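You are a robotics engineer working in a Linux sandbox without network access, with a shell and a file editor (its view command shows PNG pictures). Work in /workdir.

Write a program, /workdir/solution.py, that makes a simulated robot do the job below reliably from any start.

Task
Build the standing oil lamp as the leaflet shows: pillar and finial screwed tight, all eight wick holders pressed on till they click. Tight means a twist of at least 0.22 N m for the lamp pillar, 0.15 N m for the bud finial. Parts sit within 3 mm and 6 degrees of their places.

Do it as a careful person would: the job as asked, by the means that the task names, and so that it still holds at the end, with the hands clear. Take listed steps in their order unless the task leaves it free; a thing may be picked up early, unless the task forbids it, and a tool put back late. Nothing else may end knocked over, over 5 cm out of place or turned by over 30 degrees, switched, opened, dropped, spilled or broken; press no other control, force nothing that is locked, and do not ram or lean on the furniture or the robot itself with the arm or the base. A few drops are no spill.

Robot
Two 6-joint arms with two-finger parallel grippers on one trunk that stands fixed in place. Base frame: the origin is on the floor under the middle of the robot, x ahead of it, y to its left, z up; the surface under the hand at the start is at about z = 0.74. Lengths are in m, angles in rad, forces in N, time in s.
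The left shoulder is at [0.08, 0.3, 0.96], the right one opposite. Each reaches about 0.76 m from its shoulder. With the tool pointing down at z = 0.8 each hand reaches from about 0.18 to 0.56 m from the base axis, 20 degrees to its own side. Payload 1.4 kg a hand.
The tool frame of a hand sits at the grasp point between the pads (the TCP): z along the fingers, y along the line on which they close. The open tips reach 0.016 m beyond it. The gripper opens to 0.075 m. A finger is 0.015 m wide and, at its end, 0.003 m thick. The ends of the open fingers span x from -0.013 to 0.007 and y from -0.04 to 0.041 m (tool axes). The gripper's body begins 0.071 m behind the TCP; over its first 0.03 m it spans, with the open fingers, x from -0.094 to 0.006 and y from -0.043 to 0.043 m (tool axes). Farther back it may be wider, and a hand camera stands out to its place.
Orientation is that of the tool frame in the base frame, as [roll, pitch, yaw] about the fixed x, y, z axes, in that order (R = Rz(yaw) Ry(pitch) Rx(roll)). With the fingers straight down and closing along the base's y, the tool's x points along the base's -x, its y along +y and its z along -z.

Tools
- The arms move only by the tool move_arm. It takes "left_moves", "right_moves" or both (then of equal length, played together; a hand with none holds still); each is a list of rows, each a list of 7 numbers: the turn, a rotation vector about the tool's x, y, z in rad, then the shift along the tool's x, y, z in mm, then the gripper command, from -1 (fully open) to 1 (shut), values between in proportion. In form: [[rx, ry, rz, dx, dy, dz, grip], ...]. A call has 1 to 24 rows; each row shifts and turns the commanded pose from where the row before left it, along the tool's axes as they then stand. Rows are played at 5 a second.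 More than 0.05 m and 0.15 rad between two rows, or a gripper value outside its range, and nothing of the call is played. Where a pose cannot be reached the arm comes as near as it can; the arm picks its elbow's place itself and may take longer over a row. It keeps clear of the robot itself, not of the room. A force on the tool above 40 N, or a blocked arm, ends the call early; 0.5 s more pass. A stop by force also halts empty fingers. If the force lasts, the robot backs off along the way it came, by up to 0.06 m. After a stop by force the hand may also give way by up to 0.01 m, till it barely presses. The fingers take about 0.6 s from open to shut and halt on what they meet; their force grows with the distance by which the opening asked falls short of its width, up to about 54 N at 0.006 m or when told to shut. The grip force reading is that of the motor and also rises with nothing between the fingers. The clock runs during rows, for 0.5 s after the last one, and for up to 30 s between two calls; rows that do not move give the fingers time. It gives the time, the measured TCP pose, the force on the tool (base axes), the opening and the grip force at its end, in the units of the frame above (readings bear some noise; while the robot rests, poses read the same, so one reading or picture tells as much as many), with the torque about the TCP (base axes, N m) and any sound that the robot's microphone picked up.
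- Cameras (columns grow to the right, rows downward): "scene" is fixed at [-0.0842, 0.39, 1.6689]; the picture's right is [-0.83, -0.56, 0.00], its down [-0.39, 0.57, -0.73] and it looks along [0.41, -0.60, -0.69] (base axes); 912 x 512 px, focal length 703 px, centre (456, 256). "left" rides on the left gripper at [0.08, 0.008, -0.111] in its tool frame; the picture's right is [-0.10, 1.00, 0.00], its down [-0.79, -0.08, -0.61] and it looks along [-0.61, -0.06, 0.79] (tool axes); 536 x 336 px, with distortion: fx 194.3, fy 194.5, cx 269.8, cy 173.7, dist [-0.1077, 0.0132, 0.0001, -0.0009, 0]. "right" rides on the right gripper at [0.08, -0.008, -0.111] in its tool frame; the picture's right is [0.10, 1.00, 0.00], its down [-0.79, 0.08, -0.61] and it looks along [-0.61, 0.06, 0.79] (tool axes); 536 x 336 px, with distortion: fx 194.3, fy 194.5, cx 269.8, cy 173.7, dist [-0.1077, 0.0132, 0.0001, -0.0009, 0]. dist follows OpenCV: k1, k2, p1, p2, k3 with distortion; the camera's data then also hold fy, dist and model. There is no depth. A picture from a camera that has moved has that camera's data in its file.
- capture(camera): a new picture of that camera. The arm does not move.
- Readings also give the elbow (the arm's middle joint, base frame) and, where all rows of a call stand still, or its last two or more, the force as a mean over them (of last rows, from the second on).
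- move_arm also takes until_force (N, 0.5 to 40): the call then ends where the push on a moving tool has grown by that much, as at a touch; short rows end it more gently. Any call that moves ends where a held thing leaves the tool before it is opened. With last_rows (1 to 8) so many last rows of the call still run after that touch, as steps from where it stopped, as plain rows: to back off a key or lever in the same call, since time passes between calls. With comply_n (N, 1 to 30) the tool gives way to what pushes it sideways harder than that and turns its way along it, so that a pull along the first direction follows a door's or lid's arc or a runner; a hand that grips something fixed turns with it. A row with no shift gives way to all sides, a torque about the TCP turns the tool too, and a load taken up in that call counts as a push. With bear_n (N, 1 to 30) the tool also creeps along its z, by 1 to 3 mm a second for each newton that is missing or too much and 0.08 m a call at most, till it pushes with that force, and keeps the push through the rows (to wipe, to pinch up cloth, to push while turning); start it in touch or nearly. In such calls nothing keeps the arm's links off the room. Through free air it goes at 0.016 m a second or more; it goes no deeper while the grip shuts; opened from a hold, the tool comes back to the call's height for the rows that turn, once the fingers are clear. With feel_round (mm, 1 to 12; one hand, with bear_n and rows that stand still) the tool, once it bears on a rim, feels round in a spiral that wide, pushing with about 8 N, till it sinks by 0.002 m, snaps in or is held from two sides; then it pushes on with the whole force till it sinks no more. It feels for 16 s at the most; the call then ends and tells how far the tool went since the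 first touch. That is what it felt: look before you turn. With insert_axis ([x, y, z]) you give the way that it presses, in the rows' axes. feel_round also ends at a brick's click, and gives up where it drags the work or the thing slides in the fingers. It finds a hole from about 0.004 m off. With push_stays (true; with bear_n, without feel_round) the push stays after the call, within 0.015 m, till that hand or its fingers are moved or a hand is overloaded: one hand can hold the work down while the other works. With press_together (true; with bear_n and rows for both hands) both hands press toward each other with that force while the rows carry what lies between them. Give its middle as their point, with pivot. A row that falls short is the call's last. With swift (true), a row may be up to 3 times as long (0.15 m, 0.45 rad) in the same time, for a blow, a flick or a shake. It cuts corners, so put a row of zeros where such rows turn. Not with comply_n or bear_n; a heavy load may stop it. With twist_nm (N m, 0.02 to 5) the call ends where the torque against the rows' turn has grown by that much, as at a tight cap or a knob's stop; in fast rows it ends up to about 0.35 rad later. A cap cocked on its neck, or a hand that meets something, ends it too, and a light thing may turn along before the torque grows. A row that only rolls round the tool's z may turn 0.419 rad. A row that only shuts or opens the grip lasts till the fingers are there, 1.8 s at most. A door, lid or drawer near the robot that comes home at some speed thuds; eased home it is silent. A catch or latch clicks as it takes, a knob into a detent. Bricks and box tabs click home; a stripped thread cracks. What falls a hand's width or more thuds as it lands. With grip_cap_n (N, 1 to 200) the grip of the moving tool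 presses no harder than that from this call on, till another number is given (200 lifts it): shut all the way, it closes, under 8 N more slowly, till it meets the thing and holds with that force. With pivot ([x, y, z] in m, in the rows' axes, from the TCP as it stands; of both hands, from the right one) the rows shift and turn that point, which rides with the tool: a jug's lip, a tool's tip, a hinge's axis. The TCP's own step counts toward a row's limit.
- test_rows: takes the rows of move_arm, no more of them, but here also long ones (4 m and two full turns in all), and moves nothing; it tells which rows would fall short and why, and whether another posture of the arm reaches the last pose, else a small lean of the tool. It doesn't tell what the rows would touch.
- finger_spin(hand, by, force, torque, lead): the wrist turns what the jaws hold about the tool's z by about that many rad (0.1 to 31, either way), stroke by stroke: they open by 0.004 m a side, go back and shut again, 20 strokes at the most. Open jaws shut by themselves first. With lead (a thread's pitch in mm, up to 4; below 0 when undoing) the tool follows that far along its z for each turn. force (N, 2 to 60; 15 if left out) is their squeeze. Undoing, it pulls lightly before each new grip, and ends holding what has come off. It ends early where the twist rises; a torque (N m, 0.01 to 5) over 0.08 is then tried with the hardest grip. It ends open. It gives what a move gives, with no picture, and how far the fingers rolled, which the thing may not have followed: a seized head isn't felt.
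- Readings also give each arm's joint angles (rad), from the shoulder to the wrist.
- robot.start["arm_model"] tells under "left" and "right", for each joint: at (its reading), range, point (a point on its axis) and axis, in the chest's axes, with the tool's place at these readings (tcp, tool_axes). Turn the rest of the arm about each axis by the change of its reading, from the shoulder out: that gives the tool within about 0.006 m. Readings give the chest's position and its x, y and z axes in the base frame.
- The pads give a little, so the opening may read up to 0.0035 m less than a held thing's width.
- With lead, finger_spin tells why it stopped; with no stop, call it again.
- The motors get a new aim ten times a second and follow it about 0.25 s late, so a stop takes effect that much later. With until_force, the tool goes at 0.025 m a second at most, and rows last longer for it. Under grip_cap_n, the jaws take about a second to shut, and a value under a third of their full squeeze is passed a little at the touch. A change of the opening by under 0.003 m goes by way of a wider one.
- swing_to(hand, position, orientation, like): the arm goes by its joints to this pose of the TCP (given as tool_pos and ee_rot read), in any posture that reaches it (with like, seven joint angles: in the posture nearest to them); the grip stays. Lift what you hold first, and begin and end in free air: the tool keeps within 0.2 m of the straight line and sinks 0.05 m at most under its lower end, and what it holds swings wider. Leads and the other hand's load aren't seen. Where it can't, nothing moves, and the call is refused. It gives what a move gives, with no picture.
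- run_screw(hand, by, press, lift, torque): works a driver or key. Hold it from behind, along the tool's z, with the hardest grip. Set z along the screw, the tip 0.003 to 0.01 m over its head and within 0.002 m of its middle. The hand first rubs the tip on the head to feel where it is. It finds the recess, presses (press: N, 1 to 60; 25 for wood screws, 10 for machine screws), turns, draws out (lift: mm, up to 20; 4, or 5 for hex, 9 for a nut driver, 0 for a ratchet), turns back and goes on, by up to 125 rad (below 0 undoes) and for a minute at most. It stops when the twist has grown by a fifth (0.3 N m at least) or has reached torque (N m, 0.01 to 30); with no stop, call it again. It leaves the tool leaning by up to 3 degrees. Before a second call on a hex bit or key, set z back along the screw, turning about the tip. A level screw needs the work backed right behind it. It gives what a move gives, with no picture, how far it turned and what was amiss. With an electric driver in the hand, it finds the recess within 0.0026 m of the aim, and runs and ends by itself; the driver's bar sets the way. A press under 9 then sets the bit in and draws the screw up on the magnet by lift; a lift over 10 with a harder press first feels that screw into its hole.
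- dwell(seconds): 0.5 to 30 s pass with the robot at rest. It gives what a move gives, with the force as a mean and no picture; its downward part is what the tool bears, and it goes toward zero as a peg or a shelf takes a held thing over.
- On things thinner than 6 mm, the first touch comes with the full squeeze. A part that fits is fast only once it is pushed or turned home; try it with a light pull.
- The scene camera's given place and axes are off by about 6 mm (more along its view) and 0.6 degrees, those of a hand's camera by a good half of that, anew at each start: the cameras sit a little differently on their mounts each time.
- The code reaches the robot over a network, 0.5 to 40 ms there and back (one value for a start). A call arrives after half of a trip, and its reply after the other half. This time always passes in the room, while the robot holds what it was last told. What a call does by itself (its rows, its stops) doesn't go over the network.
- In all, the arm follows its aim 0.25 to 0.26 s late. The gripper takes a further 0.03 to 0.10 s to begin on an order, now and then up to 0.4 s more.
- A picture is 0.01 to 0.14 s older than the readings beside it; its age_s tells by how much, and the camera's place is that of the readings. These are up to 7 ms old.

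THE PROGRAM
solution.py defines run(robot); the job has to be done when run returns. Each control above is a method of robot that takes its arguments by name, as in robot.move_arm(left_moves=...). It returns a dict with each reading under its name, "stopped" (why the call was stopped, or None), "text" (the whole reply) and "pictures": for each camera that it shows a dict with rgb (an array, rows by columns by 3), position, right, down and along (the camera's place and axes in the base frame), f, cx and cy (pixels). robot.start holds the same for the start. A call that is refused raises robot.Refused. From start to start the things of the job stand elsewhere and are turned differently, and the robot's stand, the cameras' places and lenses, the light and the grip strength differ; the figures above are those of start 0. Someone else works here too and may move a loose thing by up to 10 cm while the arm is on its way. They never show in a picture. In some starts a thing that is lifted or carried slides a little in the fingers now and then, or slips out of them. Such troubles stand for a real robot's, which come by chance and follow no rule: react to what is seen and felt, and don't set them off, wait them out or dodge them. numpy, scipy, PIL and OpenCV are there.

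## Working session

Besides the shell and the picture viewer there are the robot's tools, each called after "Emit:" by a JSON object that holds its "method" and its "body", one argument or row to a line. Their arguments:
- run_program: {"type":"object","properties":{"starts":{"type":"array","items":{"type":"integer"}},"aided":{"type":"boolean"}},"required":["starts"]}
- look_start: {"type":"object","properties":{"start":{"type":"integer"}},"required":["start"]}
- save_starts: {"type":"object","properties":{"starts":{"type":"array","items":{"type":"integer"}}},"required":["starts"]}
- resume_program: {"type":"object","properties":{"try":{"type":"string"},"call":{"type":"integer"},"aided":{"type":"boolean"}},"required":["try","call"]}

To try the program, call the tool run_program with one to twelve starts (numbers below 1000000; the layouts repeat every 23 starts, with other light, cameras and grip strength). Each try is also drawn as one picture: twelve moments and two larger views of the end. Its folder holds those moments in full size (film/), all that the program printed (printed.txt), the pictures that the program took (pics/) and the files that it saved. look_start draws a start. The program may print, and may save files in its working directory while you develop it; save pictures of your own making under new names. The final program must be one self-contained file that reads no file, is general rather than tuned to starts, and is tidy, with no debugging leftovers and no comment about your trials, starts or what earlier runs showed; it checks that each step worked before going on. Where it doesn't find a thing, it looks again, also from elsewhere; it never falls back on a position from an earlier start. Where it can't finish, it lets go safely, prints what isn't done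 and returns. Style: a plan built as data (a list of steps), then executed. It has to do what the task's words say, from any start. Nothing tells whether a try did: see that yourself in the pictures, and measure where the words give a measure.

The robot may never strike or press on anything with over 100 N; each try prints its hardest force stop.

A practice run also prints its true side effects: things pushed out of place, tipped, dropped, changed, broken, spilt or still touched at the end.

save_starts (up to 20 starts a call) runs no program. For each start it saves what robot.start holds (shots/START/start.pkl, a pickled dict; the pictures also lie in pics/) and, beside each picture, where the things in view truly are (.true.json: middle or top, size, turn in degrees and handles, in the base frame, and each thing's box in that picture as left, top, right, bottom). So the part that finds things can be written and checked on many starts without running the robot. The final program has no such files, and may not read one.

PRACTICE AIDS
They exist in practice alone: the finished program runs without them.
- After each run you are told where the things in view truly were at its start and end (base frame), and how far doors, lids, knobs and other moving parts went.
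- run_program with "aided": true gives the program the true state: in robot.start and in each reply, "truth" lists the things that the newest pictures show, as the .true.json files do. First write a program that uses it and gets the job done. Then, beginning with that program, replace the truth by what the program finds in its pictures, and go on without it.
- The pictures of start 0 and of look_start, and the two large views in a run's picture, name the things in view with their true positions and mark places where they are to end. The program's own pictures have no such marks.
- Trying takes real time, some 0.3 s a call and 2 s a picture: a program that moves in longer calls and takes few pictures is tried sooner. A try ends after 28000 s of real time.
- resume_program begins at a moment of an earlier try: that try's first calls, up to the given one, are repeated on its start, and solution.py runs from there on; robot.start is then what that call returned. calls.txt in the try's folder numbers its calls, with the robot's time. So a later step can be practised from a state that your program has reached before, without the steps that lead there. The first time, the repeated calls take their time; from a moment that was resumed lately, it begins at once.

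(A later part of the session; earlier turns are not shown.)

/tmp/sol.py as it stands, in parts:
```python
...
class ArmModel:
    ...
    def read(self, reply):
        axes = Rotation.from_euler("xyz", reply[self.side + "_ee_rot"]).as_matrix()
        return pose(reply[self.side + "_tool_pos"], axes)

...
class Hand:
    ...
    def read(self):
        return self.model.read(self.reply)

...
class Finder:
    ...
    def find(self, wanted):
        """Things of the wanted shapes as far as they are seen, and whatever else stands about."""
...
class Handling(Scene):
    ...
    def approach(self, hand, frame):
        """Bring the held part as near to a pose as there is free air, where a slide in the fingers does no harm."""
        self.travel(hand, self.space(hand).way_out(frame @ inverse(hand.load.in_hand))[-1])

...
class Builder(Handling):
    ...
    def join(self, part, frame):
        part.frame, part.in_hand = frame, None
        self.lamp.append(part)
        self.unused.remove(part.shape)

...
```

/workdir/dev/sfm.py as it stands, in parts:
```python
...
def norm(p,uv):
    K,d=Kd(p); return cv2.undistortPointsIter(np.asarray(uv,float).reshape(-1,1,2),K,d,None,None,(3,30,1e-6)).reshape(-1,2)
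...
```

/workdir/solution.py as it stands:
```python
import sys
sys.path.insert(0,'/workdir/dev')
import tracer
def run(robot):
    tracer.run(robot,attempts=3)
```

View /workdir/view/t.png

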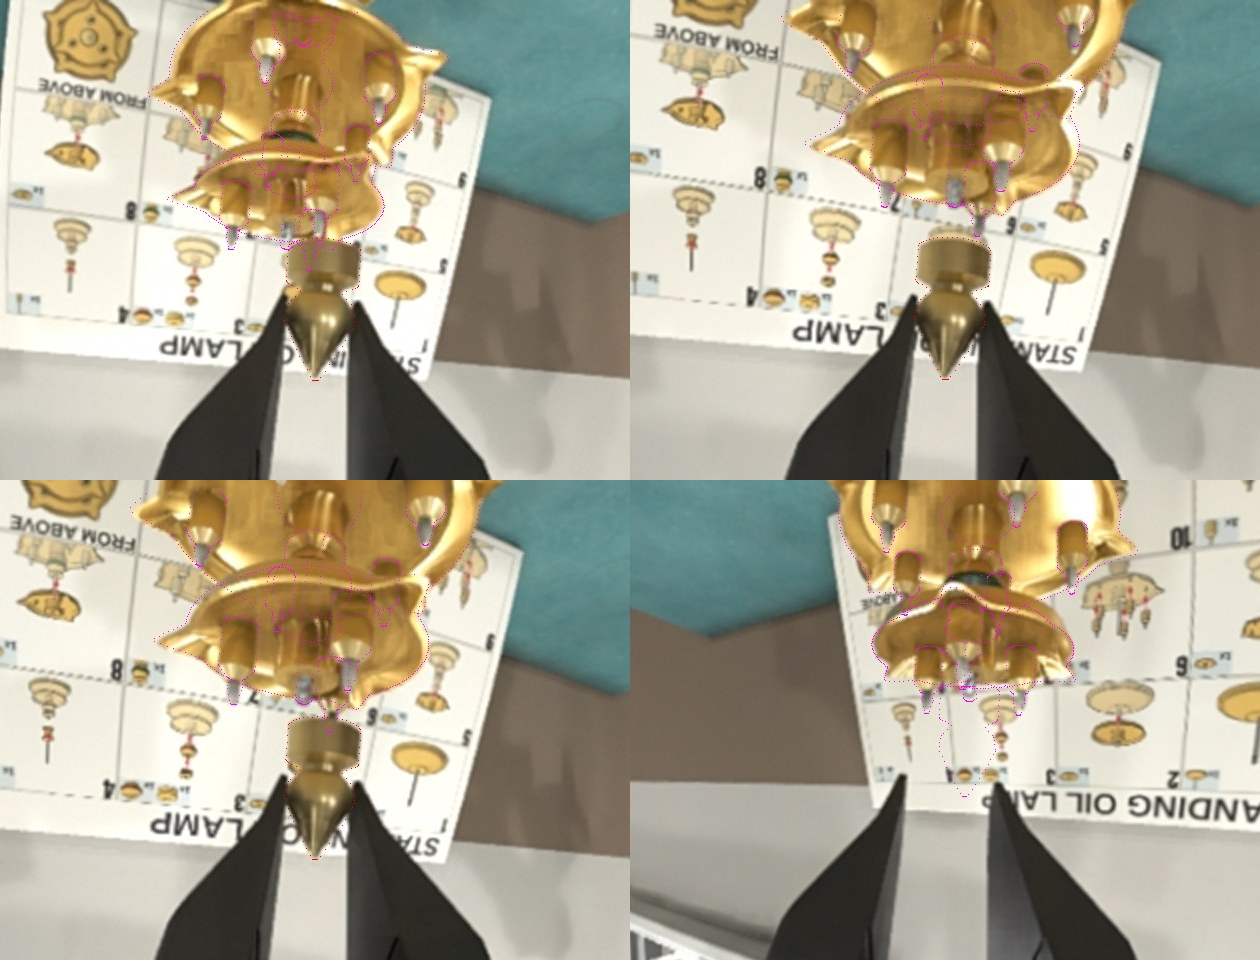

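```bash
cd /workdir; cat dev/pecks.py | head -30; cat > /tmp/pk.py <<'EOF'
import re,sys,glob,numpy as np
np.set_printoptions(precision=1,suppress=True)
def vec(s): return np.array(s.split(),float)
for f in sorted(glob.glob('runs/040_*/log.txt')+glob.glob('runs/031_*/log.txt')):
    txt=open(f).read(); out=[]
    for blk in txt.split('=====')[1:]:
        k=int(blk.split()[0])
        if k not in (1,2,3,4,5,11,12,17): continue
        seg=blk[blk.rfind('approach('):]; seg=seg[:seg.find('check_seat')]
        pecks=len(re.findall(r'lower\(T\[[^\]]*\]/t\d+ 0\.\d+\)',seg)); rubs=len(re.findall(r'press\(6 ',seg))
        t=re.search(r'settle\(T\[[^\]]*\]/t(\d+)\)',seg)
        d=sum(vec(m) for m in re.findall(r'fit foot@.*? d \[([^\]]*)\]',seg))
        out.append('%d:t%s p%d r%d d%.1f'%(k,t[1] if t else '?',pecks,rubs,np.linalg.norm(d)))
    print(f.split('/')[1],' | '.join(out))
EOF
python3 /tmp/pk.py
```

```text
import sys,re,collections
d=collections.defaultdict(list)
for f in sys.argv[1:]:
    cur=None
    for l in open(f+'/log.txt'):
        m=re.search(r'pick\(Move\(final (\w) (.{4}).*tilt(\d+)',l)
        if m: cur=[0]; d[m[2]].append((int(m[3]),cur))
        m=re.search(r'lower\(T\[.*\]/t\d+ ([\d.]+)\)',l)
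        if m and cur and float(m[1])>0.0065: cur[0]+=1
        if 'release' in l or 'TROUBLE' in l: cur=None
for k,v in d.items():
    g=collections.defaultdict(list)
    for t,c in v:
        if c[0]: g[5*round(t/5)].append(c[0])
    print(k,' | '.join('%d: %s'%(t,''.join(str(min(x,9)) for x in sorted(g[t]))) for t in sorted(g)))
031_start1 1:t44 p1 r0 d0.6 | 2:t35 p1 r0 d0.5 | 3:t35 p1 r0 d0.1 | 4:t43 p2 r6 d0.4 | 5:t45 p1 r0 d4.0 | 11:t45 p1 r0 d0.5 | 12:t48 p1 r0 d1.0 | 17:t50 p2 r7 d1.5
031_start13 1:t45 p1 r0 d0.1 | 2:t25 p1 r0 d1.0 | 3:t25 p1 r0 d0.6 | 4:t49 p2 r2 d0.8 | 5:t40 p1 r0 d3.8 | 11:t40 p1 r0 d0.6 | 12:t38 p1 r0 d1.0
031_start2 1:t11 p1 r0 d0.5 | 2:t14 p1 r0 d0.3 | 3:t12 p2 r0 d1.1 | 4:t18 p2 r7 d0.6 | 5:t25 p1 r0 d0.1 | 11:t20 p1 r0 d0.5 | 12:t20 p1 r0 d0.5 | 17:t26 p2 r7 d0.5
031_start20 1:t45 p1 r0 d0.5 | 2:t25 p1 r0 d1.3 | 3:t30 p1 r0 d0.9 | 4:t34 p2 r7 d0.8 | 5:t40 p1 r0 d1.8 | 11:t35 p1 r0 d0.4 | 12:t48 p1 r0 d0.2 | 17:t? p0 r0 d0.0
031_start3 1:t15 p1 r0 d2.0 | 2:t20 p1 r0 d1.9 | 3:t35 p1 r0 d0.1 | 4:t25 p2 r7 d0.7 | 5:t25 p1 r0 d2.8 | 11:t30 p1 r0 d1.3 | 12:t49 p1 r1 d0.2 | 17:t27 p2 r7 d1.5
031_start4 1:t11 p1 r0 d0.2 | 2:t10 p1 r0 d0.1 | 3:t0 p1 r0 d0.4 | 4:t20 p2 r7 d0.1 | 5:t25 p1 r0 d0.9 | 11:t20 p1 r0 d0.6 | 12:t35 p1 r0 d0.4 | 17:t30 p2 r7 d0.3
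031_start6 1:t26 p1 r0 d0.6 | 2:t25 p1 r0 d0.7 | 3:t50 p2 r7 d1.3 | 4:t53 p2 r0 d2.4 | 5:t40 p1 r0 d0.6 | 11:t40 p1 r0 d0.9 | 12:t40 p1 r0 d0.2 | 17:t47 p2 r7 d1.1
031_start9 1:t45 p1 r0 d1.2 | 2:t30 p1 r0 d1.1 | 3:t30 p1 r0 d0.0 | 4:t50 p2 r0 d2.4 | 5:t39 p1 r0 d1.1 | 11:t47 p1 r0 d0.3 | 12:t50 p1 r0 d0.8
040_start0 1:t10 p1 r0 d1.1 | 2:t10 p1 r0 d0.3 | 3:t10 p1 r0 d0.2 | 4:t19 p2 r7 d0.7 | 5:t25 p1 r0 d0.4 | 11:t25 p1 r0 d0.7 | 12:t25 p1 r0 d0.6 | 17:t35 p2 r7 d0.8
040_start15 1:t10 p1 r0 d1.0 | 2:t5 p1 r0 d0.1 | 3:t20 p1 r0 d0.2 | 4:t24 p2 r7 d0.3 | 5:t25 p1 r0 d0.9 | 11:t25 p1 r0 d0.6 | 12:t25 p1 r0 d0.7 | 17:t30 p2 r7 d0.0
040_start18 1:t40 p1 r0 d0.6 | 2:t25 p1 r0 d0.7 | 3:t20 p1 r0 d0.5 | 4:t30 p2 r7 d0.4 | 5:t35 p1 r0 d2.8 | 11:t35 p1 r0 d1.1 | 12:t40 p1 r0 d1.1 | 17:t45 p2 r7 d2.3
040_start19 1:t26 p1 r0 d0.1 | 2:t15 p1 r0 d1.5 | 3:t5 p1 r0 d1.1 | 4:t30 p3 r14 d0.9 | 5:t25 p1 r0 d0.5 | 11:t25 p2 r7 d1.1 | 12:t45 p1 r0 d0.6 | 17:t41 p5 r26 d0.8
040_start32 1:t45 p3 r14 d2.9 | 2:t30 p1 r0 d2.2 | 3:t30 p1 r0 d0.6 | 4:t42 p4 r14 d0.4 | 5:t40 p1 r0 d0.9 | 11:t40 p1 r0 d1.3 | 12:t41 p1 r0 d1.0
040_start36 1:t40 p3 r14 d6.8 | 2:t25 p1 r0 d3.6 | 3:t25 p1 r0 d0.3 | 4:t45 p2 r0 d1.1 | 5:t35 p1 r0 d0.7 | 11:t35 p1 r0 d0.8 | 12:t48 p1 r0 d0.4 | 17:t49 p2 r5 d3.4
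040_start43 1:t34 p1 r0 d0.5 | 2:t25 p1 r0 d1.0 | 3:t30 p1 r0 d0.8 | 4:t35 p6 r28 d0.5 | 5:t35 p1 r0 d0.7 | 11:t35 p1 r0 d0.6 | 12:t40 p1 r0 d0.4 | 17:t38 p2 r7 d1.4
040_start7 1:t35 p1 r0 d0.4 | 2:t10 p2 r7 d0.8 | 3:t0 p1 r0 d0.3 | 4:t25 p2 r7 d0.6 | 5:t25 p1 r0 d2.8 | 11:t25 p1 r0 d0.3 | 12:t30 p1 r0 d0.5 | 17:t30 p2 r7 d0.1
```

```bash
cd /workdir; sed -n '/===== 12/,/survey()/p' runs/040_start7/log.txt | grep -v -E "look\(" | cut -c1-170 | tail -22; awk '$1>=1158 && $1<=1168' runs/040_start7/moves.txt | cut -c1-170; echo; sed -n '/===== 13/,/survey()/p' runs/040_start19/log.txt | grep -v -E "look\(|fit five|travel" | cut -c1-150 | tail -22
```

```text
1135 2308   release(R)
1138 2314  next_move([three-@[261.2 283.7 740. ]/156] [R L] .) -> Move(final L three-@[261.2 283.7 740. ]/156 c1.8 tilt30) 
1138 2314  inspect(L three-@[261.2 283.7 740. ]/156)
1140 2325   travel(. T[ 198.9 -458.2 1025.4]/t25) -> None miss [-0.2 -0.  -0.  -0.7 -1.   2.5]
1141 2328   travel(. T[266.2 346.7 814.6]/t15) -> None miss [-0.  -0.4  0.4  2.3  0.2  0.1]
1144 2333   travel(. T[258.5 276.1 840.3]/t35) -> None miss [ 0.3 -0.8  0.2  3.7 -1.3  2.1]
1147 2336   fit three-@[260.7 285.  739.9]/158 1 [v1143 v1147] share 0.36 d [-0.4  1.2 -0.1] r [-0. -0.  2.]
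1147 2337  next_move([three-@[260.7 285.  739.9]/158] [L] .) -> Move(final L three-@[260.7 285.  739.9]/158 c1.8 tilt30) 
1147 2337  pick(Move(final L three-@[260.7 285.  739.9]/158 c1.8 tilt30))
1151 2349    settle(T[260.1 289.4 801.1]/t30 0.002) -> None miss [-0.1 -0.1 -0.1  0.2 -0.7  0.1]
1152 2350   travel(. T[260.1 289.4 793.1]/t30) -> None miss [-0.   0.   0.  -0.4 -0.1 -0. ]
1154 2351   fit three-@[261.2 286.  738.6]/159 1 [v1154] share 0.63 d [ 0.4  1.  -1.3] r [0.  0.  1.3]
1155 2352   settle(T[260.5 290.4 785.9]/t30 0.0015) -> None miss [-0.  -0.1  0.2  0.  -0.7  1.1]
1162 2358   lower(T[260.5 290.4 761.9]/t30 0) -> 2.972e-05 miss [-0.1  0.   0.2  0.5  0.7 -0. ] F[-0.9, 0.7, 1.6] 
1163 2359   shut(0.0254) -> None gap 24.4
1164 2361 TROUBLE the three-beaked dish slipped out of the fingers
1164 2361 let_go()
1165 2362  !! stopped in row 1 (left hand): the held thing left the tool; the commanded pose is now the measured one None
1166 2362 TROUBLE stopped in row 1 (left hand): the held thing left the tool; the commanded pose is now the measured one
1166 2362 let_go()
1169 2370  travel(. T[ 174.1  443.6 1014.4]/t18) -> None miss [ 0.4 -0.2  0.   1.9  1.6  3.5]
1169 2370 survey()
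1158 l 2 [267.1 286.4 772.2] F [-0.2, 0.7, 1.4] T [-0.02, -0.01, -0.02] g35.4  
1159 l 2 [267.2 286.7 768.1] F [-0.2, 0.2, 1.1] T [-0.03, 0.01, 0.01] g35.4  
1160 l 2 [268.  286.8 766.9] F [-0.2, -0.4, 2.4] T [-0.02, 0.03, 0.02] g35.4  
1161 l 2 [266.5 286.8 764.9] F [-0.4, -0.5, 1.3] T [-0.01, 0.04, 0.02] g35.4  
1162 l 2 [266.3 285.8 764.5] F [-0.9, 0.7, 1.6] T [0.0, 0.03, -0.05] g35.4  
1163 l 3 [267.2 286.1 764.7] F [-0.7, 0.9, 0.1] T [-0.05, -0.02, -0.02] g24.4  
1164 l 4 [267.6 286.6 794.4] F [0.6, 0.4, -1.5] T [0.0, -0.01, -0.03] g0.0  
1165 r 2 [ 185.7 -449.6 1017.4] F [1.1, -0.8, 0.8] T [-0.01, 0.01, 0.01] g42.0 stopped in row 1 (left hand): the held thing left the tool; the commanded pose is now the m
1166 r 1 [ 185.7 -449.6 1017.4] F [0.3, -0.1, -0.2] T [0.01, 0.03, -0.02] g42.0  
1167 l 2 [267.1 286.9 794.2] F [1.5, 0.7, -0.5] T [-0.02, -0.01, 0.0] g10.0  
1168 l 24 [200.  446.  998.7] F [-0.4, -0.6, -1.1] T [0.05, -0.05, -0.05] g10.0  

1198 2291  fit foot@[469.7  42.7 740. ]/0 13 [v1198] share 0.67 d [-0.   0.1 -0. ] r [-0.  0. -0.]
1198 2291  fit three-@[469.9  43.1 939.8]/119 1 [v1198] share 0.83 d [ 0.1  0.4 -0.2] r [-0.   0.  -0.3]
1198 2292 look_at_lamp(L) -> v1198 off [-0.4 -0.1  0.4]
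1202 2302 settle(T[490.9  42.5 981.1]/t30) -> None miss [-0.1 -0.1  0.1 -0.3 -0.2 -0.8]
1209 2318  press(4) -> None [488.7  74.6 962.9] F[1.7, -0.9, 1.7]
1209 2318 lower(T[490.9  42.5 965.1]/t30 0.009) -> 0.006497 miss [-0.1 -0.4  0.   0.3  0.2 -6.5] F[1.7, -0.9, 1.7] 
1210 2321 press(9) -> None [488.3  73.8 960.1] F[-3.6, 2.4, 3.7]
1211 2324 press(12) -> None [488.2  73.6 958.7] F[-0.2, 0.4, 8.1]
1212 2326  !! None snap
1212 2326 press(15) -> None [488.1  73.5 955.7] F[0.7, -0.3, 12.8]
1212 2326 release(L)
1214 2330 check_seat(L wick h@[495.7  42.  944. ]/96)
1217 2333   fit foot@[469.5  42.2 740. ]/0 14 [v1217] share 0.73 d [-0.3 -0.4  0. ] r [-0.  0.  0.]
1217 2334   fit three-@[469.8  42.4 939.7]/119 2 [v1217] share 0.73 d [ 0.4  0.1 -0.3] r [-0.   0.   0.7]
1217 2334  look_at_lamp(L) -> v1217 off [-0.1 -0.2  0.1]
1217 2334  fit wick h@[495.5  41.9 946.8]/97 1 [v1217] share 0.42 d [0.  0.  2.8] r [-0. -0.  0.]
1224 2342  fit foot@[469.9  42.1 740. ]/0 14 [v1220 v1224] share 0.59 d [ 0.4 -0.1 -0. ] r [-0. -0.  0.]
1224 2343  fit three-@[470.7  43.1 940. ]/120 2 [v1220 v1224] share 0.59 d [ 0.8  1.  -0. ] r [-0.   0.   0.3]
1224 2343  fit wick h@[495.9  41.9 944.4]/97 1 [v1220 v1224] share 0.31 d [0.  0.  0.4] r [ 0. -0. -0.]
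1224 2343 TROUBLE the wick holder is not seen in its place
1224 2343 let_go()
1228 2349 survey()
```

```bash
cd /workdir; ls; wc -l src/*.py; cat dev/build.py
```

```text
dev
pics
runs
shots
solution.py
src
src_018
src_024
src_031
src_040
start0
view
   474 src/a_base.py
   165 src/b_shapes.py
   106 src/c_room.py
   214 src/d_hand.py
   126 src/e_bench.py
   195 src/f_find.py
   140 src/g_plan.py
   212 src/h_scene.py
   537 src/i_build.py
  2169 total
"""Concatenate src/*.py into one file."""
import re,sys,glob
HEAD='''"""Builds the standing oil lamp with two arms, by their hand cameras and by touch.

The arms first look over the table; its grain calibrates their soft joints, and the parts are found by their
outlines. Then the steps of PLAN (at the end of this file) are carried out one by one. Each step checks its result;
after trouble the hands are cleared, the table is surveyed afresh, and the step is tried again.
"""
'''
imports,body=set(),[]
for f in sorted(glob.glob('/workdir/src/[a-i]_*.py')):
    lines=open(f).read().split('\n'); keep=[]
    for l in lines:
        if re.match(r'from [a-i]_\w+ import \*',l): continue
        if re.match(r'(import|from) \w',l): imports.add(l); continue
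        keep.append(l)
    body.append('\n'.join(keep).strip('\n'))
imports=sorted(imports,key=lambda l:(l.startswith('from'),l))
text=HEAD+'\n'+'\n'.join(imports)+'\n\n'+'\n\n\n'.join(body)+'\n'
open(sys.argv[1] if len(sys.argv)>1 else '/workdir/solution.py','w').write(text)
print(len(text.split('\n')),'lines; longest',max(map(len,text.split('\n'))))
```

```bash
cd /workdir; cat src/d_hand.py
```

```text
from c_room import *


# ---------------------------------------------------------------- moving a hand

class Trouble(Exception):
    """A step did not go as meant."""


class Hand:
    """One arm, moved by true poses of its tool.

    Slack and offset are what the last picture added to the arm's model. The aim runs ahead of the tool by the lead,
    against sag, and the command runs ahead of the aim by each joint's drag, against friction. The robot does not
    tell its command, so that is reckoned from the rows, and checked by where free moves end.
    """

    OPEN = 0.075
    # for each joint: how far friction holds it back, and how far it yields to a N m
    LAG = np.array([0.05, 0.15, 0.06, 0.36, 0.3, 0.36]) * DEG
    YIELD = np.array([0.13, 0.13, 0.15, 1.0, 1.2, 1.2]) * DEG
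    TOUCH = 2.5

    def __init__(self, robot, side):
        self.robot, self.side, self.reply = robot, side, robot.start
        self.model = ArmModel(robot.start, side)
        self.command, self.grip = self.model.read(robot.start), -1.0
        self.lead, self.slack, self.offset = np.zeros(6), np.zeros(6), np.eye(4)
        self.aim, self.drag, self.checks = self.command, np.zeros(6), 0
        self.load, self.hold, self.failures, self.clicked, self.resting = None, 0.0, [], False, False

    @property
    def read(self):
        return self.model.read(self.reply)

    @property
    def q(self):
        return self.model.solve(self.read)[0]

    @property
    def tool(self):
        return self.offset @ self.model.correction(self.q, self.slack) @ self.read

    @property
    def gap(self):
        return self.reply[self.side + "_finger_gap"]

    @property
    def borne(self):
        return self.reply[self.side + "_wrist_force"][2]

    @property
    def twist(self):
        return self.reply[self.side + "_wrist_torque"][2]

    def as_read(self, tool):
        """The pose that the arm reads when its tool truly stands at this one."""
        q = self.model.postures(tool)[0]
        for _ in range(2):
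            read = inverse(self.offset @ self.model.correction(q, self.slack)) @ tool
            q = self.model.solve(read)[0]
        return read

    def rows_to(self, aim, step=0.04):
        """Rows for a straight line to a pose as read, as far as it can be reached, rounded as the robot takes them."""
        start, rows = self.aim, []
        change = inverse(start) @ aim
        count = int(max(length(change[:3, 3]) / step, length(rotvec(change)) / 0.12)) + 1
        for k in range(1, count + 1):
            before, self.aim = self.aim, between(start, aim, k / count)
            q = self.model.solve(np.array([before, self.aim]))[0]
            self.drag = np.clip(self.drag + 10 * (q[1] - q[0]), -self.LAG, self.LAG)
            change = inverse(self.command) @ self.model.forward(self.model.within(q[1] + self.drag, 0.3 * DEG))[0]
            turn, shift = np.round(rotvec(change) / DEG, 2) * DEG, np.round(change[:3, 3] / MM, 1)
            self.command = self.command @ pose(shift * MM, rot(turn))
            rows.append([*turn.tolist(), *shift.tolist(), self.grip])
        return rows

    def still(self, count):
        return [[0.0] * 6 + [self.grip]] * count

    def send(self, rows):
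        self.reply = self.robot.move_arm(**{self.side + "_moves": rows})
        self.clicked |= "snap" in str(self.reply.get("heard"))

    def rest(self):
        """Wait till the arm has come to rest."""
        for _ in range(8):
            before = self.read
            self.send(self.still(1))
            if length(self.read[:3, 3] - before[:3, 3]) < 0.5 * MM:
                break

    def play(self, rows):
        """Play rows. It is trouble if they are cut short, or if the load has left the fingers."""
        for first in range(0, len(rows), 24):
            try:
                self.send(rows[first:first + 24])
                cause = self.reply["stopped"] or next((key for key in self.reply if "out of reach" in key), None)
            except self.robot.Refused as refusal:
                cause = str(refusal)
            if cause:
                self.rest()
                self.aim = self.command = self.read
                self.lead[:] = self.drag[:] = self.checks = 0
            if self.load and self.gap < 0.5 * self.hold:
                name, self.load = self.load.shape.name, None
                raise Trouble(f"the {name} slipped out of the fingers")
            if cause:
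                raise Trouble(cause)

    def go(self, *tools, leads=None):
        """Go through true poses, in straight lines, with the present lead or with one for each pose."""
        rows = []
        for tool, lead in zip(tools, leads or [self.lead] * len(tools)):
            read, self.lead = self.as_read(tool), lead.copy()
            rows += self.rows_to(pose(read[:3, 3] + lead[3:], rot(lead[:3]) @ read[:3, :3]), 0.012)
        self.play(rows and rows + self.still(1))

    def travel(self, space, tool):
        """Go to a true pose: straight out into free air, round what is in the way, and straight in."""
        leaving, entering = space.way_out(self.tool), space.way_out(tool)[::-1]
        way = space.route(*self.model.postures(np.array([leaving[-1], entering[0]]))[0])
        if way is None:
            raise Trouble("no free way")
        self.go(*leaving[1:])
        self.lead, self.slack, self.offset, rows = np.zeros(6), np.zeros(6), np.eye(4), []
        for first, last, room in zip(way[0], way[0][1:], way[1]):
            for q in space.line(first, last, float(np.clip(2 * room, 0.015, 0.06)))[1:]:
                rows += self.rows_to(self.model.forward(q)[0])
            rows += self.still(1)
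        self.play(rows)
        if not self.load and self.model.margin(self.q) > 15 * DEG and length((self.read - self.aim)[:3, 3]) < 0.012:
            self.checks = min(self.checks + 1, 9)
            self.command = shifted(self.command, (self.read - self.aim)[:3, 3] / (self.checks + 1))
        if len(entering) > 1:
            self.settle(entering[0], 2 * MM)
            self.go(*entering[1:])

    def miss(self, tool):
        now = self.tool
        return np.r_[rotvec(tool @ inverse(now)), tool[:3, 3] - now[:3, 3]]

    def above(self, tool):
        return self.tool[2, 3] - tool[2, 3]

    def learn(self, tool):
        """Lead the aim by what the soft joints fall short of this pose."""
        miss = self.miss(tool)
        self.lead += 0.6 * np.r_[miss[:3] * (abs(miss[:3]) > 0.6 * DEG), miss[3:]]
        self.lead = np.clip(self.lead, *np.outer((-1, 1), np.repeat((4 * DEG, 0.02), 3)))

    def settle(self, tool, tolerance=0.8 * MM):
        for _ in range(5):
            self.go(tool)
            miss = self.miss(tool)
            if length(miss[3:] * (1, 1, 0.5)) < tolerance and length(miss[:3]) < 1.2 * DEG:
                break
            self.learn(tool)

    def press(self, force, shift=0.0):
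        """From where the hand stands, push straight down with a force, and rub sideways by a shift."""
        q = self.q
        tool, points, axes = self.model.chain(q)
        torques = -force * np.cross(axes, tool[:3, 3] - points)[:, 2]
        self.play(self.rows_to(shifted(self.model.forward(q + self.YIELD * torques)[0], shift), 4 * MM) + self.still(1))

    def lower(self, tool, free, spots=(), beyond=0.0):
        """Go straight down to a pose, or a little beyond it, till something bears the hand or a click is heard.

        Heights count from the pose. Under the height free, what is held may be guided by a rod; near the heights
        in spots a touch is likely. Returns the height at which the hand ends.
        """
        height, forces, touches, self.clicked, self.resting = self.above(tool), [], [], False, False
        for _ in range(80):
            if height <= -beyond or self.clicked or self.resting:
                break
            nearest = min((abs(height - spot) for spot in spots), default=1.0)
            height = max(height - np.clip(0.5 * nearest - MM, 1.5 * MM, 5 * MM), -beyond)
            self.go(raised(tool, height))
            forces.append(self.borne)
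            idle = np.median(forces[:3])
            if self.borne > idle + self.TOUCH or self.above(tool) > height + 6 * MM:
                self.press(idle + 2 * self.TOUCH)
                height = self.above(tool)
                stalled = sum(abs(height - touch) < 0.7 * MM for touch in touches) >= 2
                self.resting = stalled or self.borne > idle + self.TOUCH
                touches.append(height)
            elif height >= free:
                self.learn(raised(tool, height))
        return self.above(tool)

    def relax(self):
        """Stop pushing on what the hand touches."""
        self.go(self.tool)

    def open_to(self, gap):
        grip, self.load = float(np.clip(1 - 2 * gap / self.OPEN, -1, 1)), None
        if grip != self.grip:
            self.grip = grip
            self.play(self.still(2))

    def shut(self, width):
        """Shut the fingers on something of this width."""
        opening, self.grip = self.gap, 1.0
        self.play(self.still(3))
        self.hold = self.gap
        if abs(self.gap + MM - width) > 2.7 * MM:
            self.open_to(opening)
            raise Trouble("the fingers did not close on the part")

    def picture(self):
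        self.rest()
        return View(self.robot.capture(camera=self.side)["pictures"][self.side], self.model, self.reply)
```

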